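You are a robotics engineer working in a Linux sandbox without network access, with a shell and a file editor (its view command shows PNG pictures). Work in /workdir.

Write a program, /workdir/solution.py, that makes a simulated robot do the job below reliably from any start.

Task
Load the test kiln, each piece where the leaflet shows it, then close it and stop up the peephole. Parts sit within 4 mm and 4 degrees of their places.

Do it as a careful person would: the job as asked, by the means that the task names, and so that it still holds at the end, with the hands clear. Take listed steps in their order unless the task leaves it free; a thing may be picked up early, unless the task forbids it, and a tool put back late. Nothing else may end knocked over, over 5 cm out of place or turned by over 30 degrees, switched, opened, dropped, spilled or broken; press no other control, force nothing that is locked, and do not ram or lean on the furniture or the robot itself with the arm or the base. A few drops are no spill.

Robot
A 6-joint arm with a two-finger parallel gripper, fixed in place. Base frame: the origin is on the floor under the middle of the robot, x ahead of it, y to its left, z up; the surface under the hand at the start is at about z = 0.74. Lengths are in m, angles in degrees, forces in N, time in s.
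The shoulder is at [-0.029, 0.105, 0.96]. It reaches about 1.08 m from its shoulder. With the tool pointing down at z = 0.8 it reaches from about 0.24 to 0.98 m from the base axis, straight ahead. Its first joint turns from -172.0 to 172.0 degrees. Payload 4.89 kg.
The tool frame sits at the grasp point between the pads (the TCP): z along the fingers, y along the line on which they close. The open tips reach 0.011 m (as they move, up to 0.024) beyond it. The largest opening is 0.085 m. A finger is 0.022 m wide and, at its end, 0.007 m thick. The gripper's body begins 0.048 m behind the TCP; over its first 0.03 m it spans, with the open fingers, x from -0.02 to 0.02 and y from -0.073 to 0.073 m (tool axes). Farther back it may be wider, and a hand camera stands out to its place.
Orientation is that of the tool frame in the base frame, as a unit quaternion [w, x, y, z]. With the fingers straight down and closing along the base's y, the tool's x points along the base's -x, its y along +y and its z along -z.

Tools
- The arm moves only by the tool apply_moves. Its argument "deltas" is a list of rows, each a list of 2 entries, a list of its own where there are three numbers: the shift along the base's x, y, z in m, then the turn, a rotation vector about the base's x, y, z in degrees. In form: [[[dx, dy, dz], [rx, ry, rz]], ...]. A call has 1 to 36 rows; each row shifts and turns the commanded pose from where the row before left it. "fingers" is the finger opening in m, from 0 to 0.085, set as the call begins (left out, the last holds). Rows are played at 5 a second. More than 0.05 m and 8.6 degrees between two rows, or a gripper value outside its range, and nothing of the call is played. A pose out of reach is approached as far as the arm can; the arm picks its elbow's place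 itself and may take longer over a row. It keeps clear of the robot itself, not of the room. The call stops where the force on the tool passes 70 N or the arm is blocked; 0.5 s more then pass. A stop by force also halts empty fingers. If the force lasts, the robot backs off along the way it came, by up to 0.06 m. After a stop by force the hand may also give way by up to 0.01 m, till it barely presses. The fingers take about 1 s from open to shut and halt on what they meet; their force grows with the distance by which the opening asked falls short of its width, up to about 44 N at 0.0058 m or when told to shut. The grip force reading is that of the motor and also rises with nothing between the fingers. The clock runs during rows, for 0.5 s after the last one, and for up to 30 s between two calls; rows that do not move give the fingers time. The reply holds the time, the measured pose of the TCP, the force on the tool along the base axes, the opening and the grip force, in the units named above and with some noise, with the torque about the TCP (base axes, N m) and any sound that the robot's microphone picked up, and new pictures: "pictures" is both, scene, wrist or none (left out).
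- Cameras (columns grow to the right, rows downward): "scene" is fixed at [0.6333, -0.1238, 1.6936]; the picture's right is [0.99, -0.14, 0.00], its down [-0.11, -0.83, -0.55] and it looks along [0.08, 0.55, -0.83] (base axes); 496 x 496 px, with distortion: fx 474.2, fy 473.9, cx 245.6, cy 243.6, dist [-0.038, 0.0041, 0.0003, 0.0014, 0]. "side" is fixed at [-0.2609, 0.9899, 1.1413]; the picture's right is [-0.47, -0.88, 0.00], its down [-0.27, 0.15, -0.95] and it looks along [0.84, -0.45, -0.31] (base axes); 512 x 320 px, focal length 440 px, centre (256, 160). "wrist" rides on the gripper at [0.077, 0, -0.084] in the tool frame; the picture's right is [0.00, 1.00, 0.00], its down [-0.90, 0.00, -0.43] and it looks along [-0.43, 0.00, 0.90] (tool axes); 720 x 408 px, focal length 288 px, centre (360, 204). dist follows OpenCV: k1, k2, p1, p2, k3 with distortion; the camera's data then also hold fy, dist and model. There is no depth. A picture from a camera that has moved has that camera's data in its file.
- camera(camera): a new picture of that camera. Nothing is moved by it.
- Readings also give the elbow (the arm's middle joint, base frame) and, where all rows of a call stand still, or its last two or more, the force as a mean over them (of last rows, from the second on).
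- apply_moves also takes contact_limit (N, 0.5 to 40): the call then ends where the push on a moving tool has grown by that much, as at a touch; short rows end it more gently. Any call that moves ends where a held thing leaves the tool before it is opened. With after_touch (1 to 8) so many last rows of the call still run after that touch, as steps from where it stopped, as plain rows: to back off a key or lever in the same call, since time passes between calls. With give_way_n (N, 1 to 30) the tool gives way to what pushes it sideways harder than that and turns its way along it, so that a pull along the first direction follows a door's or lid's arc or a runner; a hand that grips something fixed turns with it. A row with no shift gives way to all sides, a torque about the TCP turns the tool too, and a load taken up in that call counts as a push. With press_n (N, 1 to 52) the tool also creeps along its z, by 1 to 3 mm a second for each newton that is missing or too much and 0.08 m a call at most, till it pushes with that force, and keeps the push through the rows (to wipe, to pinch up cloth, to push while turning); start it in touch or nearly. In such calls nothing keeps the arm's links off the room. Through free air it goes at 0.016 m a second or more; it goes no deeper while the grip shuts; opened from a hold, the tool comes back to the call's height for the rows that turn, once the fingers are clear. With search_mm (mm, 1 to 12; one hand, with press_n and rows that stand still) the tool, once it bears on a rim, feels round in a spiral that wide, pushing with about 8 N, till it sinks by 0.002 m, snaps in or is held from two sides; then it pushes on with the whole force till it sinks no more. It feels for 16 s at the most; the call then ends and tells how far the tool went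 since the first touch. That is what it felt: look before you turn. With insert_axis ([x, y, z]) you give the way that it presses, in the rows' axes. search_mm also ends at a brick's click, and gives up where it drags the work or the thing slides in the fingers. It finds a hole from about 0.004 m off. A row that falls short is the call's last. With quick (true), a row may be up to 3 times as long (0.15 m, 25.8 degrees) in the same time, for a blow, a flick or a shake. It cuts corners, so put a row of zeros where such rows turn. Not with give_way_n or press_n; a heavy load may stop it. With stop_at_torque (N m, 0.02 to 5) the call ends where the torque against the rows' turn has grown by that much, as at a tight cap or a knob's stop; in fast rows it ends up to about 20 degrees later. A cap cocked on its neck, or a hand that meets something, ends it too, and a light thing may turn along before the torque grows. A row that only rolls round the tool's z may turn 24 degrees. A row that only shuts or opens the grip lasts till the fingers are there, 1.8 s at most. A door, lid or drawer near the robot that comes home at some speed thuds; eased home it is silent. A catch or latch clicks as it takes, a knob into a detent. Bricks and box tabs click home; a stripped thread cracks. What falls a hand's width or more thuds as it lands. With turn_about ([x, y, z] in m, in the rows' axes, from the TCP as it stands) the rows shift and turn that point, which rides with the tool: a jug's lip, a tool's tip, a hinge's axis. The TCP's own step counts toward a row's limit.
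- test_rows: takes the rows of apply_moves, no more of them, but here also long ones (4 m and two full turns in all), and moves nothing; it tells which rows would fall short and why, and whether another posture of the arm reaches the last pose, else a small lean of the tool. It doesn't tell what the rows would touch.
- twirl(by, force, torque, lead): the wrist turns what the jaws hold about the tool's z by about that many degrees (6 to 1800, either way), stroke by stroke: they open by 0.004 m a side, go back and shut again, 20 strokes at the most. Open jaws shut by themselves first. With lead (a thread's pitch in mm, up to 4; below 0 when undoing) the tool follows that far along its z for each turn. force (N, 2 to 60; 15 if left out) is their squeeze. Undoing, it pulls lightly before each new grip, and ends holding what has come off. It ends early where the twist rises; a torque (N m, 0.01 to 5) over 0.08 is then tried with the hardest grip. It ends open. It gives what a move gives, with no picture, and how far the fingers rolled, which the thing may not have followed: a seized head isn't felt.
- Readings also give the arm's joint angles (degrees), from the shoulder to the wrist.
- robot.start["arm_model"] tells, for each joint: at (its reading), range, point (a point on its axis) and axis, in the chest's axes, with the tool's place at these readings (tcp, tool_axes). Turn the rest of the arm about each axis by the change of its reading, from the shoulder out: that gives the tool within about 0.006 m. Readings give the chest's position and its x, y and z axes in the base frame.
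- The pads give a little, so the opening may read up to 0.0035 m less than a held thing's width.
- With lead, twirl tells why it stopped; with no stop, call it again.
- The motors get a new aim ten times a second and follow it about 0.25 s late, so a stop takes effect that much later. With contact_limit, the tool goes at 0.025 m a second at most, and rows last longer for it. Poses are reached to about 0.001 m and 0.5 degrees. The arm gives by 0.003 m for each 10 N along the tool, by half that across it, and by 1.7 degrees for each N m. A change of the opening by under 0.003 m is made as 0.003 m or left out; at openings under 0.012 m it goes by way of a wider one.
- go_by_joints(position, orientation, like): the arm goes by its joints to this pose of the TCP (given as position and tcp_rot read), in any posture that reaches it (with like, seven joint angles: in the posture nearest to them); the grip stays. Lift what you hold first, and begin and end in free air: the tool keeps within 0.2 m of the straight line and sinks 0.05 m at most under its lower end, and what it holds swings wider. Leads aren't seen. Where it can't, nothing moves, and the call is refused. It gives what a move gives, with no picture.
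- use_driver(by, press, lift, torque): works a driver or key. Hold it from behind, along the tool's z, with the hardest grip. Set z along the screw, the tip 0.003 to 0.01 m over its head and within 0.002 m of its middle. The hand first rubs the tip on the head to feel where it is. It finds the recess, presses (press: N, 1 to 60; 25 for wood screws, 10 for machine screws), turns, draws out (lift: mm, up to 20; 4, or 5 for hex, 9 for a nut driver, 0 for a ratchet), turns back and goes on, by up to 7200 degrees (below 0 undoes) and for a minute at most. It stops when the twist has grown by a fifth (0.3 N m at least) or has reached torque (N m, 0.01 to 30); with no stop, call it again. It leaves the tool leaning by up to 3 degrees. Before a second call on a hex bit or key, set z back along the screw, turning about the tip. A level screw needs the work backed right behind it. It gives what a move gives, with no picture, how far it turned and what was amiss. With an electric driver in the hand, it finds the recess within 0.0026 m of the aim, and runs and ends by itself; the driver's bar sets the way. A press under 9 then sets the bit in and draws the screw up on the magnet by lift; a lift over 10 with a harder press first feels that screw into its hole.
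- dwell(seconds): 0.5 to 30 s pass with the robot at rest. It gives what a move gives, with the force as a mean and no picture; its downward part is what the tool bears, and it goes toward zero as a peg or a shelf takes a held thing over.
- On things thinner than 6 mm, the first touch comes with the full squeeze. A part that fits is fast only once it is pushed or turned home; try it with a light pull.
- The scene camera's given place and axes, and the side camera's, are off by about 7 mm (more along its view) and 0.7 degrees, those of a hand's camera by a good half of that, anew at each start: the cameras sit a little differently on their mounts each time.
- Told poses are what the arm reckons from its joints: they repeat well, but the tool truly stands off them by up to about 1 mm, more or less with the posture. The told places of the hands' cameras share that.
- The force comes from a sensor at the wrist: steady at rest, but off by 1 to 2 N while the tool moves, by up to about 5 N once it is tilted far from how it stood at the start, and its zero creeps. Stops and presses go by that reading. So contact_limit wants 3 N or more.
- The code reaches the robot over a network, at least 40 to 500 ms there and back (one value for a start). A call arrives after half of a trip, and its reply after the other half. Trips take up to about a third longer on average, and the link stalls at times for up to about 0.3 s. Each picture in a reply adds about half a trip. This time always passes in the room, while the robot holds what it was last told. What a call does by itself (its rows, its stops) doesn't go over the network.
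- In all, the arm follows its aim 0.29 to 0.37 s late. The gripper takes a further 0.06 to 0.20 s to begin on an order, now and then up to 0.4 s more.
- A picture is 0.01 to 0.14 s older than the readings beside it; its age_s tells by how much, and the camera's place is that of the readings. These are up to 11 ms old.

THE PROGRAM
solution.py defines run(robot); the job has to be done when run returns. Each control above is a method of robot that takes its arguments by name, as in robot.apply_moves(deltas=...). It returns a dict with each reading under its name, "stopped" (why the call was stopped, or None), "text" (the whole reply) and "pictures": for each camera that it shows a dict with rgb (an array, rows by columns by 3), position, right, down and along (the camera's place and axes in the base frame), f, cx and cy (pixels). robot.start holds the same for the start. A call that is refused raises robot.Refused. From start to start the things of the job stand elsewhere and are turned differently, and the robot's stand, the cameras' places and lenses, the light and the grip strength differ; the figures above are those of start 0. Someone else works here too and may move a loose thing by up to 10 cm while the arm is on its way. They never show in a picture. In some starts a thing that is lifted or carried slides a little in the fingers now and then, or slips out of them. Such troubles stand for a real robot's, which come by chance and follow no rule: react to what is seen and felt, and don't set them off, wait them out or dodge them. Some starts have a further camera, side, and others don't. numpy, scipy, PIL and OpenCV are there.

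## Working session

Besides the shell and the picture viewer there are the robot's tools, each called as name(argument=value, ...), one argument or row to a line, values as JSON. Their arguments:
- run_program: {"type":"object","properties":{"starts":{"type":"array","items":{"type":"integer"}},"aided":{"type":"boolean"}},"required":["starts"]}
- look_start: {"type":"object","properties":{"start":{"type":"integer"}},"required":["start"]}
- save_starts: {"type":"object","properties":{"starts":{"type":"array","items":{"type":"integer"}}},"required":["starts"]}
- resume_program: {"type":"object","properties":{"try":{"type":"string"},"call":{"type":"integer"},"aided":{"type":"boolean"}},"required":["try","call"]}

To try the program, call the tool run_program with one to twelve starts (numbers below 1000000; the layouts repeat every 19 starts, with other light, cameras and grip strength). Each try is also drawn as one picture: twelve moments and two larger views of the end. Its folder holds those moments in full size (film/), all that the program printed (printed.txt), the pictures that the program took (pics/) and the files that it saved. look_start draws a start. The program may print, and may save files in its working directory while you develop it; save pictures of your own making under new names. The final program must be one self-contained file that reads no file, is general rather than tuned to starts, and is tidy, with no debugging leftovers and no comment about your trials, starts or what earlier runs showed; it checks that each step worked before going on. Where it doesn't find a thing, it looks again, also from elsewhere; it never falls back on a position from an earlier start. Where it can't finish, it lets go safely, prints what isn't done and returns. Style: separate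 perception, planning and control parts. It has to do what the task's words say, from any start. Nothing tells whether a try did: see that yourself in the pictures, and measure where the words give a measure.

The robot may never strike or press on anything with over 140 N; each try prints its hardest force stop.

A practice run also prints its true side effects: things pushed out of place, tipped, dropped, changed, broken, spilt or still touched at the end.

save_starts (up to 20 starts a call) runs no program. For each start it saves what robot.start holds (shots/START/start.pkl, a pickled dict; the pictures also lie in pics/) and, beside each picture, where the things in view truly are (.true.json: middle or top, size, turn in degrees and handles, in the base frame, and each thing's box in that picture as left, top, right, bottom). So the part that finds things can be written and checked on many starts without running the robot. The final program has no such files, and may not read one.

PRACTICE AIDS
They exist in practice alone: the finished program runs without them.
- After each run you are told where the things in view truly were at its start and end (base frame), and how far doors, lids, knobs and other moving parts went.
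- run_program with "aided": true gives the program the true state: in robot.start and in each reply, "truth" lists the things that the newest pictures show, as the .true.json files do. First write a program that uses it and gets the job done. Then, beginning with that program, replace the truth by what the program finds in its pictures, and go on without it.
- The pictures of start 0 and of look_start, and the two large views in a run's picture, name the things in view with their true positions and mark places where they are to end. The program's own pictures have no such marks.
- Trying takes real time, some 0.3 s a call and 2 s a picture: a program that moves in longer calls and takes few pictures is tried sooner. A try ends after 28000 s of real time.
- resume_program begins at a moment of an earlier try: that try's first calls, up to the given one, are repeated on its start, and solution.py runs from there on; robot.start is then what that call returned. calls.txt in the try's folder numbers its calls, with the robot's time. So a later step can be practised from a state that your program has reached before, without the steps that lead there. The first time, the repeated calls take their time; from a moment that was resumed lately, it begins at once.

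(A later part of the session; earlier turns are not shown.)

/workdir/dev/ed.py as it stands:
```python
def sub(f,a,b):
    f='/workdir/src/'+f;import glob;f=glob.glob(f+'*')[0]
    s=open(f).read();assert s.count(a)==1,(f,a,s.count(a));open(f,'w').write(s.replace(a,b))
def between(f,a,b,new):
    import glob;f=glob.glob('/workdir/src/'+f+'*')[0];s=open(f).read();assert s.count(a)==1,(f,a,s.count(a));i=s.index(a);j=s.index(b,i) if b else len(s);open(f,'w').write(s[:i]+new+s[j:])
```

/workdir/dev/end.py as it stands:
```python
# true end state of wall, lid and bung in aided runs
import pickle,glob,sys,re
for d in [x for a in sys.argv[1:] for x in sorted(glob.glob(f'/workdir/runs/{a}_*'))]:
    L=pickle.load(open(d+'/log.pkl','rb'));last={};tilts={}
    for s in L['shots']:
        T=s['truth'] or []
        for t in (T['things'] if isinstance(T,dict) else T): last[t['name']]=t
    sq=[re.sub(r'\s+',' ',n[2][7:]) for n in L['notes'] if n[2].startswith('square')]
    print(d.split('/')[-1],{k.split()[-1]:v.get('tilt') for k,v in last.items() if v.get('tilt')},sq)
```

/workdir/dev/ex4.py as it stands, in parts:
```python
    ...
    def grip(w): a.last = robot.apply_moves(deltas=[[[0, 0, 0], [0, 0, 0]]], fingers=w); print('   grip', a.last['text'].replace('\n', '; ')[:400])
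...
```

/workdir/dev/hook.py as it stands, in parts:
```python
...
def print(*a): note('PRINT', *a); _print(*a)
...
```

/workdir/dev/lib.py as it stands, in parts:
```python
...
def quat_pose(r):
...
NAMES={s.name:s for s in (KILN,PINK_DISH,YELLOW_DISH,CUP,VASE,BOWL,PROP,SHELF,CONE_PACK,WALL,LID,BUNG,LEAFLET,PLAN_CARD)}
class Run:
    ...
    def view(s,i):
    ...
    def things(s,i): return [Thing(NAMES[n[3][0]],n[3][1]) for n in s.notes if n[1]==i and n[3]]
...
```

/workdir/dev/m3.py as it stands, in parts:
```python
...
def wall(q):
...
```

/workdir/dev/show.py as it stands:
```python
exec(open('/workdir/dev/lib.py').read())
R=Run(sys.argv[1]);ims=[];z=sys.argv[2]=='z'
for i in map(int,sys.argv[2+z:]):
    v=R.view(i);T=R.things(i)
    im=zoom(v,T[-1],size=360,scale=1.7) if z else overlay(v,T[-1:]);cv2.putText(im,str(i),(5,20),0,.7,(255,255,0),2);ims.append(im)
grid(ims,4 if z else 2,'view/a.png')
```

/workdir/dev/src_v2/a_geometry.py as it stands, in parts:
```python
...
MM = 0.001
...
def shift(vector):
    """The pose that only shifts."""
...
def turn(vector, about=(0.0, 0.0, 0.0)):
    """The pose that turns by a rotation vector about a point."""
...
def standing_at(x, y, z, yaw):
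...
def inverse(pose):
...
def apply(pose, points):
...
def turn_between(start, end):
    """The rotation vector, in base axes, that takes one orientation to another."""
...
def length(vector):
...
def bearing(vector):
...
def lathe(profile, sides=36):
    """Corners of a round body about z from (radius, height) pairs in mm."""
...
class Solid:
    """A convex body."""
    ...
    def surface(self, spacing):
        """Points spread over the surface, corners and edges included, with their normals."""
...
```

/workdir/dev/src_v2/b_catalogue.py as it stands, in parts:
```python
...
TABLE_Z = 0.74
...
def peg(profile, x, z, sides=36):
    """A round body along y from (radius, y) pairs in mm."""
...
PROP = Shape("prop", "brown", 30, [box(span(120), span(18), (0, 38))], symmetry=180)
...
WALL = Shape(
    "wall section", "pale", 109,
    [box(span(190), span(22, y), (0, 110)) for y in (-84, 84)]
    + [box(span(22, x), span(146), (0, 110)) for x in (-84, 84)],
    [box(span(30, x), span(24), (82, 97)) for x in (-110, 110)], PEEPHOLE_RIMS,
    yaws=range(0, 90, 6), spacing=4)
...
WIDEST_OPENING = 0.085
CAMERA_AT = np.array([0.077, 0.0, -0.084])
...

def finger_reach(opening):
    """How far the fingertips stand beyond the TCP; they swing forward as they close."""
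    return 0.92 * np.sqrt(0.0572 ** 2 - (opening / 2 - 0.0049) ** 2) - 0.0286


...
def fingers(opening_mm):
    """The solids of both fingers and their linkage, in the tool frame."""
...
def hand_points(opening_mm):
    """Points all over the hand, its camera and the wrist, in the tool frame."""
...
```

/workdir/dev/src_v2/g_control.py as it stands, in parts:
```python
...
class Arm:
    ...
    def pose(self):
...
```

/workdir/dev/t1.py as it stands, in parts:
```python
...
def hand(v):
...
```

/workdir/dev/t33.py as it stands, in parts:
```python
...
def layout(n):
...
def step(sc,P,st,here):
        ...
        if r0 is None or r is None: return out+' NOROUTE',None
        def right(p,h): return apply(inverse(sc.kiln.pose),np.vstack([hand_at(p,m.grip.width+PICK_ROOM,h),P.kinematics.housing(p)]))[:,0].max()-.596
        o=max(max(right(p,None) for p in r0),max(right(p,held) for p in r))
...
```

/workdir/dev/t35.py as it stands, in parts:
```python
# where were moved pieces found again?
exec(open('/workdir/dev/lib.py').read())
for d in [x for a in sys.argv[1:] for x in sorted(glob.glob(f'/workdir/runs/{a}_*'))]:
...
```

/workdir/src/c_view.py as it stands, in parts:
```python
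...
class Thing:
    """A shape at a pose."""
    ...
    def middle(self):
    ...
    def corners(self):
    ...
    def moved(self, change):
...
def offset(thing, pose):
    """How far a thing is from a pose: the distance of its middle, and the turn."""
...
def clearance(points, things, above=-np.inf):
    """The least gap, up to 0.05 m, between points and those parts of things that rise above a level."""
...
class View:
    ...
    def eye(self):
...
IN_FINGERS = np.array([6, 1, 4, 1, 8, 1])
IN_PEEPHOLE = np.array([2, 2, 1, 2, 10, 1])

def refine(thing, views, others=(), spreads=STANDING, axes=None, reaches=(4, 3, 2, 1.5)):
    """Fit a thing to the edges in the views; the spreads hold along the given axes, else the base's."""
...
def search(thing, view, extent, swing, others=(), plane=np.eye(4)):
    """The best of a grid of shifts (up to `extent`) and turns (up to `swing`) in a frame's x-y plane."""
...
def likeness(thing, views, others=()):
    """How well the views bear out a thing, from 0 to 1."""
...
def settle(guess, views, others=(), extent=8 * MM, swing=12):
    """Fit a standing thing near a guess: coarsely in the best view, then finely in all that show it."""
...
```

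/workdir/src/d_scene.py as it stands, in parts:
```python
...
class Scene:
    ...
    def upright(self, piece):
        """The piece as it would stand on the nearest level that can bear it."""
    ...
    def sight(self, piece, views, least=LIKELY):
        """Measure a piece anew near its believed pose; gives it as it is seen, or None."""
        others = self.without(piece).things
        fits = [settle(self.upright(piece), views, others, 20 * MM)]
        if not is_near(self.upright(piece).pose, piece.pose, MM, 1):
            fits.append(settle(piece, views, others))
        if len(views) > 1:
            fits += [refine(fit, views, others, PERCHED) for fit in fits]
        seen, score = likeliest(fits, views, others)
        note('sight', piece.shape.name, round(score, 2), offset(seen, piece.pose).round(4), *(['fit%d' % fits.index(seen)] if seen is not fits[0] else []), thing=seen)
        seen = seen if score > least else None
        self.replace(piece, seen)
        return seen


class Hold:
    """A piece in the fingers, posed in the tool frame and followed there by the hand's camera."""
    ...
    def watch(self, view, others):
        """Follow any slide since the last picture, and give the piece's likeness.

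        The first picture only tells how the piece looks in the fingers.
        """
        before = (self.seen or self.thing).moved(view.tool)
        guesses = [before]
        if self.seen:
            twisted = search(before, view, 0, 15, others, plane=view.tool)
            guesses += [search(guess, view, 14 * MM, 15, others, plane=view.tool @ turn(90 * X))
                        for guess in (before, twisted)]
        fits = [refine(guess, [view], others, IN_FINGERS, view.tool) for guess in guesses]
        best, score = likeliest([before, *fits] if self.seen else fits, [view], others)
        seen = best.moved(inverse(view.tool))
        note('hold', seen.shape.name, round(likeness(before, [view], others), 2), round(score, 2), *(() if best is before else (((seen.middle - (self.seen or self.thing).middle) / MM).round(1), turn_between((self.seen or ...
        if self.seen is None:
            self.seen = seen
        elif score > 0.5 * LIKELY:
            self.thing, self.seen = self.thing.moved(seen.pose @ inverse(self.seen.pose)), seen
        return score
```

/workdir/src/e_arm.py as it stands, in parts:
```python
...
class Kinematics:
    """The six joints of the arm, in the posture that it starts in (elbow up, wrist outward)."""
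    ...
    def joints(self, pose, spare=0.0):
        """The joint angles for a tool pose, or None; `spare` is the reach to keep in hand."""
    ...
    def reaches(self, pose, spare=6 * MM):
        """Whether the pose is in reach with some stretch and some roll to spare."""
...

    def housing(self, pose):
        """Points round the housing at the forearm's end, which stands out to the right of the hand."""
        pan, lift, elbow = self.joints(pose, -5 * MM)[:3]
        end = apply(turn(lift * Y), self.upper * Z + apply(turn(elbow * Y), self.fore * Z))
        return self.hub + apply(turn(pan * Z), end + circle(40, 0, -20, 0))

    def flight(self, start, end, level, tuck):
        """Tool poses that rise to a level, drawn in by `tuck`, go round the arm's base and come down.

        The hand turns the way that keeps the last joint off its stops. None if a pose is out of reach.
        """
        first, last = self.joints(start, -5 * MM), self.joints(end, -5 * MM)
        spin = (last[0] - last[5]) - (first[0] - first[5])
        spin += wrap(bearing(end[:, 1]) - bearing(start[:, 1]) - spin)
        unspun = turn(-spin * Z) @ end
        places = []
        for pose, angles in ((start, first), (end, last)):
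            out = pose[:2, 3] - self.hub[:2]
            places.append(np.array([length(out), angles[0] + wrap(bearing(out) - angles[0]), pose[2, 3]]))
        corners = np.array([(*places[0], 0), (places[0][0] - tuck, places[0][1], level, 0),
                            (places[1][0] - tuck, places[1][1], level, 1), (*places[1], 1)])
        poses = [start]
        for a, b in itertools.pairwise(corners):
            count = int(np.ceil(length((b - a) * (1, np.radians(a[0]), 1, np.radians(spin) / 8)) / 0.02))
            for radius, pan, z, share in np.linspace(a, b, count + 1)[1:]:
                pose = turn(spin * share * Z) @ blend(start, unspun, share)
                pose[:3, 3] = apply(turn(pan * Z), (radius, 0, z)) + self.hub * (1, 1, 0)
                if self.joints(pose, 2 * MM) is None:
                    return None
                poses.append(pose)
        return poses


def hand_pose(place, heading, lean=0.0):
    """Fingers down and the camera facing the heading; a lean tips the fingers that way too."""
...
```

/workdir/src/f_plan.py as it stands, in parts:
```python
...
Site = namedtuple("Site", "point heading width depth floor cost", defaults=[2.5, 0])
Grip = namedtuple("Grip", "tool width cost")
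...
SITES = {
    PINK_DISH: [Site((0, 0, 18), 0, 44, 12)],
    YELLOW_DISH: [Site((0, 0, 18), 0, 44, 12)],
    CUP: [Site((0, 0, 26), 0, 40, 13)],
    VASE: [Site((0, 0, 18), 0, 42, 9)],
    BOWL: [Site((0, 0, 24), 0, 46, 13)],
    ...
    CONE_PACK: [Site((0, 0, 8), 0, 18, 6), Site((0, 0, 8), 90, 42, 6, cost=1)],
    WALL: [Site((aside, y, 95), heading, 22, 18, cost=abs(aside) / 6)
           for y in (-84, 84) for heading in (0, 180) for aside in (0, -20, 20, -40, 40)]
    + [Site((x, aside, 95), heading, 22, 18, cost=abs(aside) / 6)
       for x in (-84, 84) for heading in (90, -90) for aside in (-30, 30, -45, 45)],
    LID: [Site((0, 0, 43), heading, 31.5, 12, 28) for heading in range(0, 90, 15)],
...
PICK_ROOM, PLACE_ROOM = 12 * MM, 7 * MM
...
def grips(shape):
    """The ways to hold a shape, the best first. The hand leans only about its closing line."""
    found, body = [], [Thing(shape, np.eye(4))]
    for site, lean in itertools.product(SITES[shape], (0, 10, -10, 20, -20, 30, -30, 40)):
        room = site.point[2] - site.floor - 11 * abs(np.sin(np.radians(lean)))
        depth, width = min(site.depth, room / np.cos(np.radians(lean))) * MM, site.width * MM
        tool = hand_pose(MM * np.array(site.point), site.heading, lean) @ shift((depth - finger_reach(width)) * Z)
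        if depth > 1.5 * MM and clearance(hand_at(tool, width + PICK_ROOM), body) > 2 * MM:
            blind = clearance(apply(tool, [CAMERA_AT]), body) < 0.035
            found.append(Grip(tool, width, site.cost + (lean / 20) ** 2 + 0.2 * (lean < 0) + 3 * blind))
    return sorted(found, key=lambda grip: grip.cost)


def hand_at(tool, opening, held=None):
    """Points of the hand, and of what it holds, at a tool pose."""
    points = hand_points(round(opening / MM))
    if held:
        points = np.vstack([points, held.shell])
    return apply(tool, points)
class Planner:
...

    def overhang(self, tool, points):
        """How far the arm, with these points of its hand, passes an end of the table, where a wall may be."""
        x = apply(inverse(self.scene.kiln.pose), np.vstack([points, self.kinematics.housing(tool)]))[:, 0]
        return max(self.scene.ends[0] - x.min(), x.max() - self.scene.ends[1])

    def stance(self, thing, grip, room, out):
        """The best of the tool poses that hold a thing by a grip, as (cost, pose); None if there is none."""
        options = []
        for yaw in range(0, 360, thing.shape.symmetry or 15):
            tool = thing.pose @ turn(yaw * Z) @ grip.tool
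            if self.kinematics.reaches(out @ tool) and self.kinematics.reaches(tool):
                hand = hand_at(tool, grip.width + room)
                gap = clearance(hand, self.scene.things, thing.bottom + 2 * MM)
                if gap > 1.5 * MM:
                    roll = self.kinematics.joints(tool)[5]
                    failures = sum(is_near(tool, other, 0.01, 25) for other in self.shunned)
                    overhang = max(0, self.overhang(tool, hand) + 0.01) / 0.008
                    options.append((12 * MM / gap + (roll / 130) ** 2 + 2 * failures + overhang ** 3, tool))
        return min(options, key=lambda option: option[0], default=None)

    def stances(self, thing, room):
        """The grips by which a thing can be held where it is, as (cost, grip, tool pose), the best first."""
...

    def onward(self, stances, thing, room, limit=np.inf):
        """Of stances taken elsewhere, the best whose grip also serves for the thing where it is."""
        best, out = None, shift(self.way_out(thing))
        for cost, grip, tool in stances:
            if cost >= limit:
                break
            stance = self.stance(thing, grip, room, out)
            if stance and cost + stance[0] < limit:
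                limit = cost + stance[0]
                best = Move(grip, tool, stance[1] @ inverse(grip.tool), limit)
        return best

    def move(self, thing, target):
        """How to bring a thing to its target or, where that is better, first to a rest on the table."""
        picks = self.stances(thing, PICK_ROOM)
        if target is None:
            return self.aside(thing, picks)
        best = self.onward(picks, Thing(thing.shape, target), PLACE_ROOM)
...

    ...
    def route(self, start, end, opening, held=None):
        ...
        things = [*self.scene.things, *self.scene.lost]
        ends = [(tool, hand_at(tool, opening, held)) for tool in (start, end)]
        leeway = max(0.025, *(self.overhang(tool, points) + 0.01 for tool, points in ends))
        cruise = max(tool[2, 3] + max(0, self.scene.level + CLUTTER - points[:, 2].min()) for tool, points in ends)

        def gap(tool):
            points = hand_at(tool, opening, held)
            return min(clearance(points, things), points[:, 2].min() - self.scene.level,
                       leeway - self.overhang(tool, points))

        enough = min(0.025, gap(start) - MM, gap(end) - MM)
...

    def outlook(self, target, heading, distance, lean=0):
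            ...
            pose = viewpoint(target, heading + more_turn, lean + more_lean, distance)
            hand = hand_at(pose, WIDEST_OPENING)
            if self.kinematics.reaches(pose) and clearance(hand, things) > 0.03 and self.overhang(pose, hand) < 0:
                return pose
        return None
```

```bash
cd /workdir && sh dev/sum.sh 025; python dev/end.py 025; grep -n -B8 -A12 "not as it was put" runs/025_start43/notes.txt | cut -c1-160
```

```text
start37: p33 PRINT shelf: the fingers did not shut on the piece | p67 move bung 9.5 0.2 [ 5. 65. relay | p77 placed bung [1.8 2.1] | cpu 72 sim 736.6 pictures 83
start39: p43 hold blue cup 0.18 0.85 [ 0.2 -0. 7. ] [-0.1 -1.4 -0. ] SLID | p64 move bung 12.9 3.0 [ 26. 72 relay | p67 touch 3.4 [0.3, -0.8, 1.4] 49.9 [ 0.5 -0.2 3.4] | p68 sight bung 0.68 [0.0041 0.5878] | p74 placed bung [2.1 4.2] | cpu 67 sim 706.8 pictures 77
start41: p10 found purple bowl 0.56 [ 0.16 -0.093 0.014] 0 | p54 move wall section 12.4 5.2 [ relay | p61 hold wall section 0.19 0.83 [ 0. -0.7 8.4] [ 0.9 -0. 0. ] SLID | p67 touch 7.0 [-0.5, 0.4, -2.7] 31.5 [0.2 0.5 7. ] | p68 touch 6.1 [-0.5, -0.3, -1.9] 31.5 [0.2 0. 6.1] | p75 placed bung [2.3 0.1] | cpu 73 sim 706.7 pictures 78
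start43: p13 hold pink dish 0.37 0.84 [-0.4 0. -3.2] [ 0.2 -0.5 -0. ] SLID | p21 hold prop 0.51 0.91 [ 0.2 -0.1 2.7] [ 0. 0.2 -0.1] SLID | p22 sight prop 0.0 [0.0255 0.3628] | p22 PRINT prop: the prop is not as it was put | p72 placed bung [2.3 0.3] | cpu 67 sim 729.6 pictures 75
start46: p37 PRINT green vase: the fingers did not shut on the piece | p57 move wall section 11.8 2.5 [ relay | cpu 73 sim 755.9 pictures 80
start52: p15 PRINT yellow dish: the fingers did not shut on the piece | cpu 67 sim 756.6 pictures 80
025_start37 {'bung': 3} ['-2.0 [ 1.9 -0.7 1.9] [-1.6 0.3 0.5] 3']
025_start39 {'bung': 3} ['-1.7 [ 4.1 -1.1 0.3] [-1.7 -1. -0.8] 3']
025_start41 {'bung': 3} ['-1.4 [1.9 0.9 0. ] [-1.4 -1.6 -0.8] 3']
025_start43 {'bung': 3} ['-0.9 [ 2.3 -0.5 -0.2] [-0.9 -1.9 -0.4] 3']
025_start46 {'bung': 3} ['0.0 [2.6 0.7 0. ] [ 0. -0.8 0.8] 3']
025_start52 {'bung': 3} ['-1.4 [1.9 0.1 0. ] [-1.4 -0.4 0.1] 3']
34-56 p18 placed yellow dish [0.3 0. ]
35-56 p18 move prop 2.1 0.0 [ 64.  42.  88. 130.  90.  25.] 
36-58 p19 sight prop 0.93 [0.0008 0.0052]
37-62 p19 grip 17.9 22.4 [0.5, 0.3, 0.9] [-0.2 -0.2  0. ]
38-63 p20 hold prop 0.58 0.9 [-0.7  0.3  0.5] [ 0.1 -0.4  0.1] 
39-66 p21 hold prop 0.51 0.91 [ 0.2 -0.1  2.7] [ 0.   0.2 -0.1] SLID
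40-69 p21 touch -0.1 [0.4, 0.9, 1.0] 17.9 [ 0.   0.4 -0.1]
41-73 p22 sight prop 0.0 [0.0255 0.3628]
42:73 p22 PRINT prop: the prop is not as it was put
43-77 p24 found prop 0.85 [0.    0.05  0.062] 0
44-77 p24 move prop 1.6 0.0 [ 74.  51.  71. 122.  90. -29.] 
45-79 p25 sight prop 0.93 [0.0005 0.0582]
46-83 p25 grip 17.9 22.9 [1.3, 0.4, 0.3] [ 0.4 -0.3 -0.2]
47-84 p26 hold prop 0.78 0.92 [-0.4  0.1  0.3] [ 0.  -0.   0.1] 
48-87 p27 hold prop 0.87 0.87
49-90 p27 touch -0.4 [-0.7, -0.5, 0.7] 17.9 [ 0.   0.6 -0.4]
50-94 p28 sight prop 0.91 [0.0012 0.2667]
51-94 p28 placed prop [1.2 0.3]
52-98 p30 doubt? pink dish 2 0.65 [0. 0.]
53-98 p30 doubt? yellow dish 2 0.8 [0. 0.]
54-98 p30 doubt? prop 2 0.84 [0. 0.]
```

```bash
cd /workdir && grep -A16 "move lid" runs/025_start41/notes.txt | cut -c1-160; echo; grep -A12 -m1 "move lid" runs/023_start41/notes.txt | cut -c1-160;  grep -A40 -m1 "move lid" runs/023_start41/notes.txt | tail -28 | cut -c1-160; python dev/show.py 025_start41 65 66 67 68 69
```

```text
239 p64 move lid 0.8 0.2 [ 14.  66.  41. 117.  87. -16.] 
241 p65 sight lid 0.88 [0.001  0.0927]
245 p65 grip 31.5 20.2 [-1.5, 0.3, 0.7] [ 0.5  0.5 -0.5]
246 p66 hold lid 0.46 0.86 [ 0.1  0.2 -0.7] [ 0.  -0.1  0.1] 
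249 p67 hold lid 0.21 0.45 [ 0.6  0.2 -0.6] [0.2 1.8 0.6] SLID
251 p67 touch 7.0 [-0.5, 0.4, -2.7] 31.5 [0.2 0.5 7. ]
253 p68 hold lid 0.24 0.47 [ 0.6  0.1 -0.1] [0.3 1.  1. ] SLID
255 p68 touch 6.1 [-0.5, -0.3, -1.9] 31.5 [0.2 0.  6.1]
259 p69 sight lid 0.87 [1.0000e-03 1.0356e+00]
259 p69 placed lid [1. 1.]
259 p69 move bung 4.0 1.0 [ 17.  53.  73. 134. 108.  66.] 
261 p70 sight bung 0.81 [5.0000e-04 1.0978e+00]
265 p70 grip 23.9 20.3 [0.4, 0.3, -0.5] [ 0.5  0.3 -0.3]
266 p71 hold bung 0.23 0.91 [-2.5  0.5  1.3] [-0.  -0.1 -0.1] 
270 p72 hold bung 0.62 0.77 [ 1.  -0.  -0.8] [ 0.2 -0.8 -0. ] SLID
276 p72 touch 1.2 [-9.3, -6.0, -1.0] 23.9 [-0.2 -1.2  0.4]
289 p75 sight bung 0.73 [0.0023 0.1121]

239 p64 move lid 0.8 0.2 [ 14.  67.  40. 117.  87. -16.] 
241 p65 sight lid 0.87 [0.001  0.0372]
245 p65 grip 31.5 16.3 [-1.4, -0.7, 1.9] [-0.2  0.1  0.9]
246 p66 hold lid 0.62 0.82 [ 0.5 -0.4  0.1] [ 0.  -0.1 -0.4] 
247 p66 !! stopped in row 6: the held thing left the tool; the commanded pose is now the measured one None
247 p66 PRINT lid: a move was stopped in row 6: the held thing left the tool
251 p68 found lid 0.75 [0.367 0.048 0.026] 0
255 p70 doubt? green vase 2 0.78 [0. 0.]
255 p70 doubt? blue cup 2 0.77 [0.0009 0.    ]
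255 p70 doubt? cone pack 2 0.74 [0. 0.]
255 p70 doubt? purple bowl 2 0.65 [0. 0.]
255 p70 doubt? wall section 2 0.83 [0.0006 0.1224]
255 p70 move lid 0.8 0.2 [ 15.  67.  40. 117.  87. -16.] 
257 p71 sight lid 0.88 [0.0005 0.056 ]
261 p71 grip 31.5 19.8 [-0.2, -0.5, 0.5] [-0.2  0.2  0.2]
262 p72 hold lid 0.68 0.82 [ 0.4 -0.4 -0.2] [-0.1 -0.  -0.1] 
263 p72 !! stopped in row 6: the held thing left the tool; the commanded pose is now the measured one None
263 p72 PRINT lid: a move was stopped in row 6: the held thing left the tool
267 p74 found lid 0.84 [0.366 0.048 0.025] 0
271 p76 doubt? green vase 2 0.74 [0. 0.]
271 p76 doubt? blue cup 2 0.77 [0.0008 0.    ]
271 p76 doubt? cone pack 2 0.73 [0. 0.]
271 p76 doubt? purple bowl 2 0.61 [0. 0.]
271 p76 doubt? wall section 2 0.67 [0. 0.]
271 p76 move lid 0.8 0.2 [ 15.  67.  40. 117.  87. -15.] 
273 p77 sight lid 0.87 [0.0004 0.0193]
277 p77 grip 31.5 19.8 [-0.8, 0.1, 2.7] [0.2 0.4 0.8]
278 p78 hold lid 0.54 0.81 [ 0.4 -0.4  0.3] [ 0.  -0.2  0.1] 
281 p79 hold lid 0.73 0.73
284 p79 touch 0.4 [-1.1, -0.2, -2.0] 31.5 [0.3 0.3 0.4]
288 p80 sight lid 0.89 [0.0014 0.1545]
288 p80 placed lid [1.4 0.2]
288 p80 move bung 3.2 0.2 [ 14.  53.  70. 128.  99.  64.] 
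290 p81 sight bung 0.83 [0.0006 0.5956]
294 p81 grip 23.9 20.1 [0.1, 0.1, -0.4] [-0.3 -0.   0.1]
295 p82 hold bung 0.3 0.89 [-1.9  0.2  0.7] [-0.2  0.1  0. ] 
298 p83 hold bung 0.63 0.87 [ 0.9  0.1 -0.7] [-0.2 -0.9  0.1] SLID
304 p83 touch 0.5 [-4.4, -2.4, -1.3] 23.9 [-1.1 -0.5  1.3]
317 p86 sight bung 0.82 [1.4000e-03 5.6404e+00] fit1
317 p86 square -0.6 [5.6 1.2 0.6] [-0.5 -0.8  1.1] 3
317 p86 move bung 5.1 0.2 [ 32.  31. 100. 146.  85. -13.] 
```

View /workdir/view/a.png

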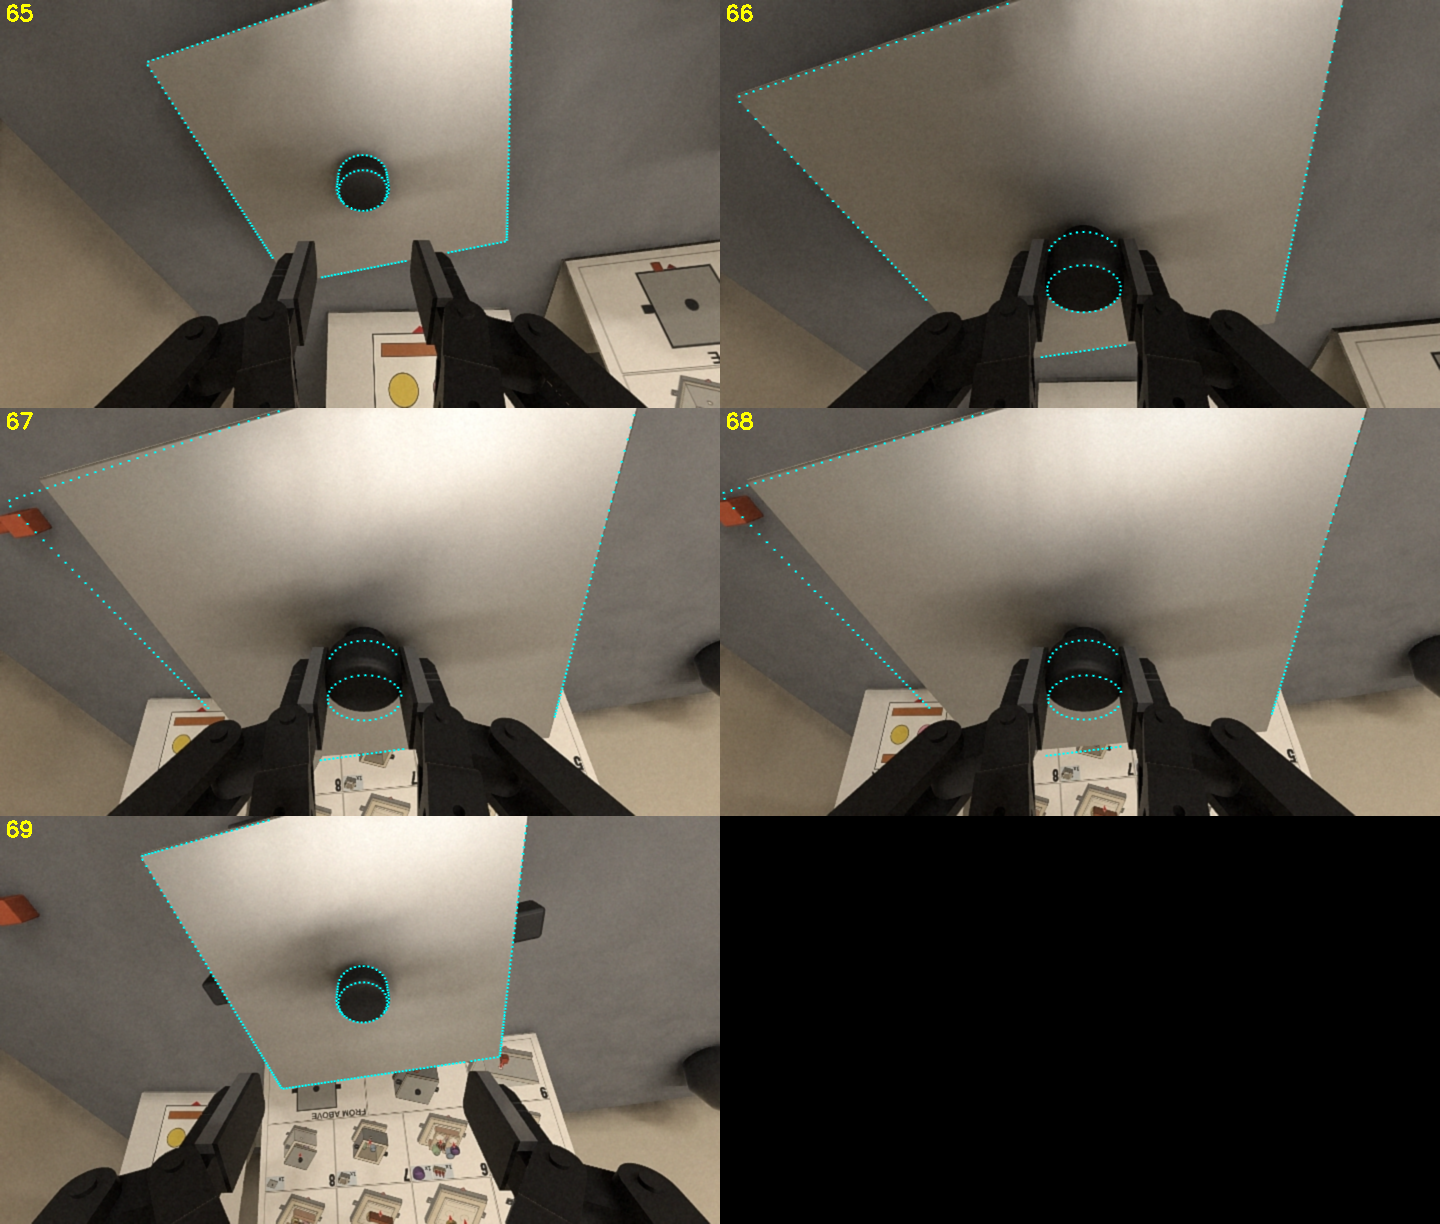

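```bash
cd /workdir && export OMP_NUM_THREADS=1 OPENBLAS_NUM_THREADS=1 && cat > dev/t36.py <<'E'
exec(open('/workdir/dev/lib.py').read())
R=Run('025_start41')
for i in (66,67):
    T=R.shots[i]['truth'];t=[t for t in (T['things'] if isinstance(T,dict) else T) if 'lid' in t['name']][0];v=R.view(i)
    print(i,t['tilt'],t['yaw'],(apply(inverse(v.tool),t['centre'])/MM).round(1),(apply(inverse(v.tool),R.things(i)[0].middle)/MM).round(1),bearing(R.things(i)[0].pose[:,0]))
v0=R.view(66);v=R.view(67);b=R.things(66)[0].moved(v.tool@inverse(v0.tool))
def rep(n,t):
    f=refine(t,[v],(),IN_FINGERS,v.tool)
    print(n,round(likeness(t,[v]),2),round(likeness(f,[v]),2),((f.middle-b.middle)@v.tool[:3,:3]/MM).round(1),(turn_between(b.pose,f.pose)@v.tool[:3,:3]).round(1))
rep('before',b)
tw=search(b,v,0,15,(),plane=v.tool);rep('twisted',tw)
rep('s',search(b,v,14*MM,15,(),plane=v.tool@turn(90*X)))
rep('s noswing',search(b,v,14*MM,0,(),plane=v.tool@turn(90*X)))
rep('s tw',search(tw,v,14*MM,15,(),plane=v.tool@turn(90*X)))
for dz in (4,6,8): rep(dz,b.moved(shift(dz*MM*v.tool[:3,2])))
for dz in (0,6):
    f=refine(b.moved(shift(dz*MM*v.tool[:3,2])),[v],(),np.array([6,1,6,3,8,5]),v.tool,reaches=(30,20,12,8,6,4,3,2,1.5));rep('wide',f)
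E
python dev/t36.py
```

```text
66 0 -45.0 [ 3.1 -1.1 26.7] [ 3.   0.2 27.1] -44.386969175425875
67 3 -48.0 [ 4.6  0.3 30.4] [ 3.6  0.4 26.6] -45.60948757625467
before 0.21 0.45 [ 0.6  0.2 -0.6] [0.2 1.8 0.6]
twisted 0.35 0.53 [ 0.4  0.3 -0.4] [-0.  -0.7  2.6]
s 0.41 0.51 [4.4 0.3 0.7] [ 0.   3.3 -0.5]
s noswing 0.32 0.41 [2.3 0.5 1.8] [-0.6  0.9  0.7]
s tw 0.48 0.51 [ 0.1 -0.2 -0.8] [-0.2 -0.9  2.8]
4 0.22 0.34 [1.2 0.3 3.6] [-0.9  0.7 -0.4]
6 0.21 0.35 [0.5 0.6 4.3] [-1.   0.6 -0.4]
8 0.18 0.29 [-0.1 -0.   8.4] [-0.6 -1.7  0.6]
wide 0.83 0.83 [1.3 0.6 3.4] [-2.  -0.2  3. ]
wide 0.83 0.84 [1.3 0.6 3.4] [-2.  -0.2  3. ]
```

```bash
cd /workdir && export OMP_NUM_THREADS=1 OPENBLAS_NUM_THREADS=1 && python - <<'E'
exec(open('/workdir/dev/ed.py').read())
sub('c','''IN_PEEPHOLE = ''','''ASKEW = np.array([6, 1, 6, 3, 8, 5])
IN_PEEPHOLE = ''')
sub('d','''                        for guess in (before, twisted)]
''','''                        for guess in (before, twisted)]
            guesses.append(refine(before, [view], others, ASKEW, view.tool, reaches=(30, 20, 12, 8, 6, 4, 3)))
''')
sub('d','''        fits = [settle(self.upright(piece), views, others, 20 * MM)]
''','''        fits = [max((settle(self.upright(piece), views, others, extent) for extent in (8 * MM, 20 * MM)),
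                    key=lambda fit: likeness(fit, views, others))]
''')
E
cat > dev/t37.py <<'E'
# in-hand tracking again, offline
exec(open('/workdir/dev/lib.py').read())
got=[]
def note(*a,**k): got.append(a)
for d in [x for a in sys.argv[1:] for x in sorted(glob.glob(f'/workdir/runs/{a}*'))]:
    R=Run(d.split('/')[-1]);prev=None;n=0
    for _,i,t,th,_ in R.notes:
        if t.startswith('grip'): prev=None
        if not t.startswith('hold'): continue
        v=R.view(i);old=Thing(NAMES[th[0]],th[1])
        if prev is not None:
            h=Hold(prev,0);h.seen=prev;s=h.watch(v,[R.scene[0]]);new=h.seen.moved(v.tool);o=offset(new,old.pose);n+=1
            if o[0]>.0008 or o[1]>1.2 or s<.6: print(d.split('/')[-1],i,t[:70],'->',round(s,2),((h.seen.middle-prev.middle)/MM).round(1),turn_between(prev.pose,h.seen.pose).round(1),flush=True)
        prev=old.moved(inverse(v.tool))
E
(python dev/t37.py 016 > /tmp/a.txt 2>&1 &  python dev/t37.py 023 025 > /tmp/b.txt 2>&1; wait); cat /tmp/a.txt /tmp/b.txt
```

```text
016_start25 39 hold green vase 0.59 0.59 -> 0.59 [-0. -0. -0.] [-0.  0. -0.]
016_start31 57 hold wall section 0.23 0.48 [ 0.2 -0.4  0.8] [0.6 0.2 0.1] SLID -> 0.48 [ 0.2 -0.4  0.8] [0.6 0.2 0.1]
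025_start41 67 hold lid 0.21 0.45 [ 0.6  0.2 -0.6] [0.2 1.8 0.6] SLID -> 0.84 [1.3 0.6 3.4] [-2.1 -0.2  3. ]
025_start41 68 hold lid 0.24 0.47 [ 0.6  0.1 -0.1] [0.3 1.  1. ] SLID -> 0.85 [1.1 0.3 3.8] [-1.9  0.7  2.2]
025_start43 53 hold purple bowl 0.66 0.66 -> 0.8 [ 0.5 -0.2 -1. ] [ 1.   0.3 -0.5]
025_start46 64 hold wall section 0.29 0.59 [ 0.2 -0.3  1.2] [0.6 0.1 0. ] SLID -> 0.59 [ 0.2 -0.3  1.2] [0.6 0.1 0. ]
```

```bash
cd /workdir && export OMP_NUM_THREADS=1 OPENBLAS_NUM_THREADS=1 && grep -h survey runs/01[56]*/notes.txt runs/02[35]*/notes.txt | awk '{print $(NF-2),$(NF-1),$NF}' | sort | uniq -c; python - <<'E'
exec(open('/workdir/dev/ed.py').read())
between('e','''    def housing(self, pose):''','''    def flight(''','''    def forearm(self, pose):
        """Points over the forearm and the housing at its end, which stands out to the right of the hand."""
        pan, lift, elbow = self.joints(pose, -5 * MM)[:3]
        return apply(shift(self.hub) @ turn(pan * Z) @ turn(lift * Y) @ shift(self.upper * Z)
                     @ turn(elbow * Y) @ shift(self.fore * Z), FOREARM)

''')
sub('b','''

def finger_reach(''','''FOREARM = np.vstack([Solid(part).surface(20 * MM)[0] for part in (
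    lathe([(40, -250), (40, 0)], 12), peg([(15, -57), (30, -47), (40, -25), (40, 175)], 0, 0, 12))])


def finger_reach(''')
between('f','''    def overhang(self, tool, points):''','''    def stance(''','''    def body(self, tool, opening, held=None):
        """Points of the forearm, the hand and what it holds, at a tool pose."""
        return np.vstack([self.kinematics.forearm(tool), hand_at(tool, opening, held)])

    def overhang(self, points):
        """How far points pass an end of the table, beyond which there may be a wall."""
        x = apply(inverse(self.scene.kiln.pose), points)[:, 0]
        return max(self.scene.ends[0] - x.min(), x.max() - self.scene.ends[1])

''')
sub('f','''                hand = hand_at(tool, grip.width + room)
                gap = clearance(hand, self''','''                body = self.body(tool, grip.width + room)
                gap = clearance(body, self''')
sub('f','''self.overhang(tool, hand) + 0.01''','''self.overhang(body) + 0.01''')
sub('f','''        ends = [(tool, hand_at(tool, opening, held)) for tool in (start, end)]
        leeway = max(0.025, *(self.overhang(tool, points) + 0.01 for tool, points in ends))
''','''        ends = [(tool, self.body(tool, opening, held)) for tool in (start, end)]
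        leeway = max(0.025, *(self.overhang(points) + 0.01 for _, points in ends))
''')
sub('f','''            points = hand_at(tool, opening, held)
            return min(clearance(points, things), points[:, 2].min() - self.scene.level,
                       leeway - self.overhang(tool, points))
''','''            points = self.body(tool, opening, held)
            return min(clearance(points, things), points[:, 2].min() - self.scene.level,
                       leeway - self.overhang(points))
''')
sub('f','''            hand = hand_at(pose, WIDEST_OPENING)
            if self.kinematics.reaches(pose) and clearance(hand, things) > 0.03 and self.overhang(pose, hand) < 0:
                return pose
''','''            if self.kinematics.reaches(pose):
                body = self.body(pose, WIDEST_OPENING)
                if clearance(body, things) > 0.03 and self.overhang(body) < 0:
                    return pose
''')
E
sed -i 's/P.kinematics.housing(p)/P.kinematics.forearm(p)/' dev/t33.py
python - <<'E'
exec(open('/workdir/dev/lib.py').read())
print(len(FOREARM),len(hand_points(40)))
R=Run('023_start37');K=Kinematics(R.start)
for n in (269,272,276): print(apply(inverse(R.scene[0].pose),K.forearm(quat_pose(R.calls[n-1][3])))[:,0].max())
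E
(python dev/t33.py 0 1 2 3 4 5 6 7 8 9 > /tmp/a.txt 2>&1 &  python dev/t33.py 10 11 12 13 14 15 16 17 18 > /tmp/b.txt 2>&1; wait); cat /tmp/a.txt /tmp/b.txt
```

```text
     28 11 13 2
449 1453
0.6343761598169927
0.6263355497594859
0.6247768790193048
0 17  | wall c8.7 g7.0(4s)
1 16  | prop c8.1 g3.3(1s) | bung c12.7 g3.0(4s) c3.7 g0.2(1s)
2 7  | wall c10.7 g8.5(0s)
3 14  | wall c12.1 g2.5(2s) c1.8 g0.0(1s)
4 8 
5 9 
6 14  | bung c7.4 g2.2(0s)
7 11 
8 12  | wall c11.7 g2.5(3s) c1.7 g0.0(1s)
9 12  | wall c6.9 g5.2(0s)
10 17  | prop c7.4 g2.2(2s)
11 11  | prop c7.3 g1.9(1s)
12 9 
13 13 
14 12  | blue c1.3 g0.2 o-6(1s)
15 10 
16 21  | wall c10.7 g8.5(1s) | bung c9.5 g0.0(5s) c4.4 g0.2(2s)
17 9 
18 13  | bung c9.9 g0.2(3s) c4.1 g0.2(1s)
```

```bash
cd /workdir && export OMP_NUM_THREADS=1 OPENBLAS_NUM_THREADS=1 && cat > dev/t38.py <<'E'
# how far out do pieces stand, and how far can each be fetched from (any turn)?
exec(open('/workdir/dev/t33.py').read())
far={}
for n in range(19):
    sc,P,here=layout(n)
    for p in sc.pieces: far.setdefault(p.shape.name,[]).append(round(length(p.middle[:2]-P.kinematics.hub[:2]),2))
sc,P,here=layout(0);sc.ends=(-9,9);sc.cards=[];sc.pieces=[];sc.kiln=sc.kiln.moved(shift(5*X))
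for s in SITES:
    out=[]
    for yaw in range(0,91,15):
        for r in np.arange(1.2,.8,-.01):
            if P.stances(Thing(s,standing_at(.06+r,0,TABLE_Z,yaw)),PICK_ROOM): break
        out.append(round(float(r),2))
    print(s.name,len(grips(s)),sorted(far[s.name])[-5:],out)
E
python dev/t38.py
```

```text
pink dish 8 [0.66, 0.66, 0.78, 0.78, 0.87] [1.05, 1.05, 1.05, 1.05, 1.05, 1.05, 1.05]
yellow dish 8 [0.8, 0.81, 0.83, 0.86, 0.91] [1.05, 1.05, 1.05, 1.05, 1.05, 1.05, 1.05]
blue cup 8 [0.77, 0.78, 0.81, 0.82, 0.83] [1.05, 1.05, 1.05, 1.05, 1.05, 1.05, 1.05]
green vase 8 [0.8, 0.81, 0.88, 0.89, 0.96] [1.05, 1.05, 1.05, 1.05, 1.05, 1.05, 1.05]
purple bowl 8 [0.92, 0.92, 0.95, 0.96, 0.98] [1.05, 1.05, 1.05, 1.05, 1.05, 1.05, 1.05]
prop 56 [0.84, 0.87, 0.88, 0.89, 0.93] [1.11, 1.1, 1.08, 1.05, 1.0, 0.94, 0.91]
shelf 15 [0.76, 0.77, 0.78, 0.87, 0.88] [0.91, 0.93, 0.95, 0.97, 0.98, 0.99, 0.99]
cone pack 10 [0.86, 0.86, 0.87, 0.9, 0.98] [1.0, 0.99, 0.99, 0.97, 0.98, 0.99, 1.0]
wall section 228 [1.01, 1.03, 1.03, 1.04, 1.04] [1.07, 1.09, 1.09, 1.09, 1.06, 1.04, 1.02]
lid 48 [0.95, 0.96, 0.97, 0.97, 1.0] [1.06, 1.06, 1.06, 1.06, 1.06, 1.06, 1.06]
bung 32 [0.84, 0.85, 0.87, 0.87, 0.96] [1.06, 1.05, 1.04, 1.02, 1.02, 1.04, 1.04]
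```

```bash
cd /workdir && export OMP_NUM_THREADS=1 OPENBLAS_NUM_THREADS=1 && python - <<'E'
exec(open('/workdir/dev/ed.py').read())
between('f','''    """The ways to hold a shape, the best first.''','''    return sorted(found, key=lambda grip''','''    """The ways to hold a shape, the best first.

    The hand leans only about its closing line. If it leans far, the pads take a low piece by their corners.
    """
    found, body = [], [Thing(shape, np.eye(4))]
    for site, lean in itertools.product(SITES[shape], (0, 10, -10, 20, -20, 30, -30, 40, 50)):
        room, width = site.point[2] - site.floor, site.width * MM
        sine, cosine = abs(np.sin(np.radians(lean))), np.cos(np.radians(lean))
        off_middle = 0 if room - 11 * sine > 1.5 * cosine else 7
        depth = min(site.depth, (room - (11 - off_middle) * sine) / cosine) * MM
        tool = (hand_pose(MM * np.array(site.point), site.heading, lean)
                @ shift((-np.sign(lean) * off_middle * MM, 0, depth - finger_reach(width))))
        if depth > 1.5 * MM and clearance(hand_at(tool, width + PICK_ROOM), body) > 2 * MM:
            blind = clearance(apply(tool, [CAMERA_AT]), body) < 0.035
            cost = site.cost + (lean / 20) ** 2 + 0.2 * (lean < 0) + 3 * blind + off_middle
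            found.append(Grip(tool, width, cost))
''')
sub('f','''    WALL: [Site((aside, y, 95), heading, 22, 18, cost=abs(aside) / 6)
           for y in (-84, 84) for heading in (0, 180) for aside in (0, -20, 20, -40, 40)]
    + [Site((x, aside, 95), heading, 22, 18, cost=abs(aside) / 6)
       for x in (-84, 84) for heading in (90, -90) for aside in (-30, 30, -45, 45)],''','''    WALL: [Site((aside, y, 95), heading, 22, 18, cost=abs(aside) / 6 + (aside / 45) ** 4)
           for y in (-84, 84) for heading in (0, 180) for aside in (0, -20, 20, -40, 40, -55, 55)]
    + [Site((x, aside, 95), heading, 22, 18, cost=abs(aside) / 6 + (aside / 45) ** 4)
       for x in (-84, 84) for heading in (90, -90) for aside in (-30, 30, -45, 45, -58, 58)],''')
sub('f','''    def onward(''','''    def picks(self, thing):
        """The stances for taking a thing up; a prop that is otherwise out of reach is tipped by the fingers."""
        for tip in (0, 10, -10, 20, -20) if thing.shape is PROP else (0,):
            found = self.stances(Thing(thing.shape, thing.pose @ turn(tip * X, 0.027 * Z)), PICK_ROOM)
            if found:
                break
        return found

    def onward(''')
sub('f','''        picks = self.stances(thing, PICK_ROOM)
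        if target''','''        picks = self.picks(thing)
        if target''')
E
sed -i 's/if P.stances(Thing(s,standing_at(.06+r,0,TABLE_Z,yaw)),PICK_ROOM)/if P.picks(Thing(s,standing_at(.06+r,0,TABLE_Z,yaw)))/' dev/t38.py
(python dev/t38.py > /tmp/a.txt 2>&1 &  python dev/t33.py 0 1 2 3 6 8 9 16 18 > /tmp/b.txt 2>&1; wait); cat /tmp/a.txt /tmp/b.txt
```

```text
pink dish 9 [0.66, 0.66, 0.78, 0.78, 0.87] [1.07, 1.07, 1.07, 1.07, 1.07, 1.07, 1.07]
yellow dish 9 [0.8, 0.81, 0.83, 0.86, 0.91] [1.07, 1.07, 1.07, 1.07, 1.07, 1.07, 1.07]
blue cup 9 [0.77, 0.78, 0.81, 0.82, 0.83] [1.07, 1.07, 1.07, 1.07, 1.07, 1.07, 1.07]
green vase 9 [0.8, 0.81, 0.88, 0.89, 0.96] [1.07, 1.07, 1.07, 1.07, 1.07, 1.07, 1.07]
purple bowl 9 [0.92, 0.92, 0.95, 0.96, 0.98] [1.07, 1.07, 1.07, 1.07, 1.07, 1.07, 1.07]
prop 63 [0.84, 0.87, 0.88, 0.89, 0.93] [1.12, 1.12, 1.11, 1.09, 1.05, 1.02, 0.99]
shelf 45 [0.76, 0.77, 0.78, 0.87, 0.88] [0.91, 0.94, 0.99, 1.04, 1.07, 1.1, 1.11]
cone pack 18 [0.86, 0.86, 0.87, 0.9, 0.98] [1.07, 1.07, 1.05, 1.03, 1.04, 1.06, 1.07]
wall section 260 [1.01, 1.03, 1.03, 1.04, 1.04] [1.09, 1.11, 1.11, 1.1, 1.08, 1.04, 1.02]
lid 54 [0.95, 0.96, 0.97, 0.97, 1.0] [1.07, 1.07, 1.07, 1.07, 1.07, 1.07, 1.07]
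bung 36 [0.84, 0.85, 0.87, 0.87, 0.96] [1.07, 1.07, 1.05, 1.03, 1.03, 1.05, 1.06]
0 24  | wall c8.7 g7.0(3s)
1 16  | prop c8.1 g3.3(1s) | bung c12.7 g3.0(2s) c3.7 g0.2(1s)
2 14  | wall c11.7 g9.5(0s)
3 16  | wall c12.1 g2.5(2s) c1.8 g0.0(1s)
6 11  | bung c7.4 g2.2(0s)
8 16  | wall c11.7 g2.5(3s) c1.7 g0.0(2s)
9 8  | wall c6.9 g5.2(0s)
16 9  | wall c11.7 g9.5(0s) | bung c9.5 g0.0(2s) c4.4 g0.2(1s)
18 10  | bung c9.9 g0.2(2s) c4.1 g0.2(1s)
```

```bash
cd /workdir && export OMP_NUM_THREADS=1 OPENBLAS_NUM_THREADS=1 && cat > /tmp/w.py <<'E'
exec(open('/workdir/dev/lib.py').read())
body=[Thing(WALL,np.eye(4))];w=.022
for z,depth in((95,18),(99,12),(101,11)):
  for aside in(-25,-30,-35,-40,-45,-50,-58):
    print(z,aside,[(lean,round(clearance(hand_at(hand_pose(MM*np.array((84,aside,z)),90,lean)@shift((depth*MM-finger_reach(w))*Z),w+PICK_ROOM),body)/MM)) for lean in(10,20,30,40,50)])
for g in grips(WALL):
    if g.tool[0,3]>.07 and g.tool[1,2]>.1: print((g.tool[:3,3]/MM).round(),round(np.degrees(np.arcsin(g.tool[1,2]))),round(g.cost,1),end='; ')
E
python /tmp/w.py
```

```text
95 -25 [(10, 0), (20, -2), (30, -4), (40, -6), (50, -5)]
95 -30 [(10, 4), (20, 2), (30, 0), (40, -1), (50, -2)]
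95 -35 [(10, 6), (20, 6), (30, 4), (40, 0), (50, -5)]
95 -40 [(10, 6), (20, 5), (30, 1), (40, -3), (50, -7)]
95 -45 [(10, 6), (20, 5), (30, 0), (40, -6), (50, -9)]
95 -50 [(10, 6), (20, 5), (30, 0), (40, -6), (50, -10)]
95 -58 [(10, 2), (20, -1), (30, -3), (40, -6), (50, -8)]
99 -25 [(10, 0), (20, -1), (30, -2), (40, 0), (50, 1)]
99 -30 [(10, 5), (20, 4), (30, 3), (40, 2), (50, 0)]
99 -35 [(10, 6), (20, 6), (30, 6), (40, 3), (50, -3)]
99 -40 [(10, 6), (20, 6), (30, 6), (40, 3), (50, -4)]
99 -45 [(10, 6), (20, 6), (30, 6), (40, 3), (50, -4)]
99 -50 [(10, 6), (20, 6), (30, 4), (40, 1), (50, -4)]
99 -58 [(10, 2), (20, 0), (30, -2), (40, -3), (50, -7)]
101 -25 [(10, 0), (20, -1), (30, 1), (40, 2), (50, 2)]
101 -30 [(10, 5), (20, 4), (30, 3), (40, 3), (50, 1)]
101 -35 [(10, 6), (20, 6), (30, 6), (40, 6), (50, -1)]
101 -40 [(10, 6), (20, 6), (30, 6), (40, 6), (50, -1)]
101 -45 [(10, 6), (20, 6), (30, 6), (40, 4), (50, -1)]
101 -50 [(10, 6), (20, 6), (30, 3), (40, 2), (50, -1)]
101 -58 [(10, 2), (20, 1), (30, -1), (40, -3), (50, -4)]
[ 84. -31. 101.] 10 5.4; [ 84.  29. 101.] 10 5.4; [ 84. -31. 101.] 10 5.6; [ 84.  29. 101.] 10 5.6; [ 84.  28. 100.] 20 6.2; [ 84.  28. 100.] 20 6.4; [ 84.  27. 100.] 30 7.6; [ 84. -46. 101.] 10 8.8; [ 84.  44. 101.] 10 8.8; [ 84. -46. 101.] 10 8.9; [ 84.  44. 101.] 10 8.9; [ 84. -47. 100.] 20 9.5; [ 84.  43. 100.] 20 9.5; [ 84. -47. 100.] 20 9.7; [ 84.  43. 100.] 20 9.7; [ 84.  27. 100.] 30 10.4; [ 84.  42. 100.] 30 10.9; [ 84.  42. 100.] 30 13.8; 
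```

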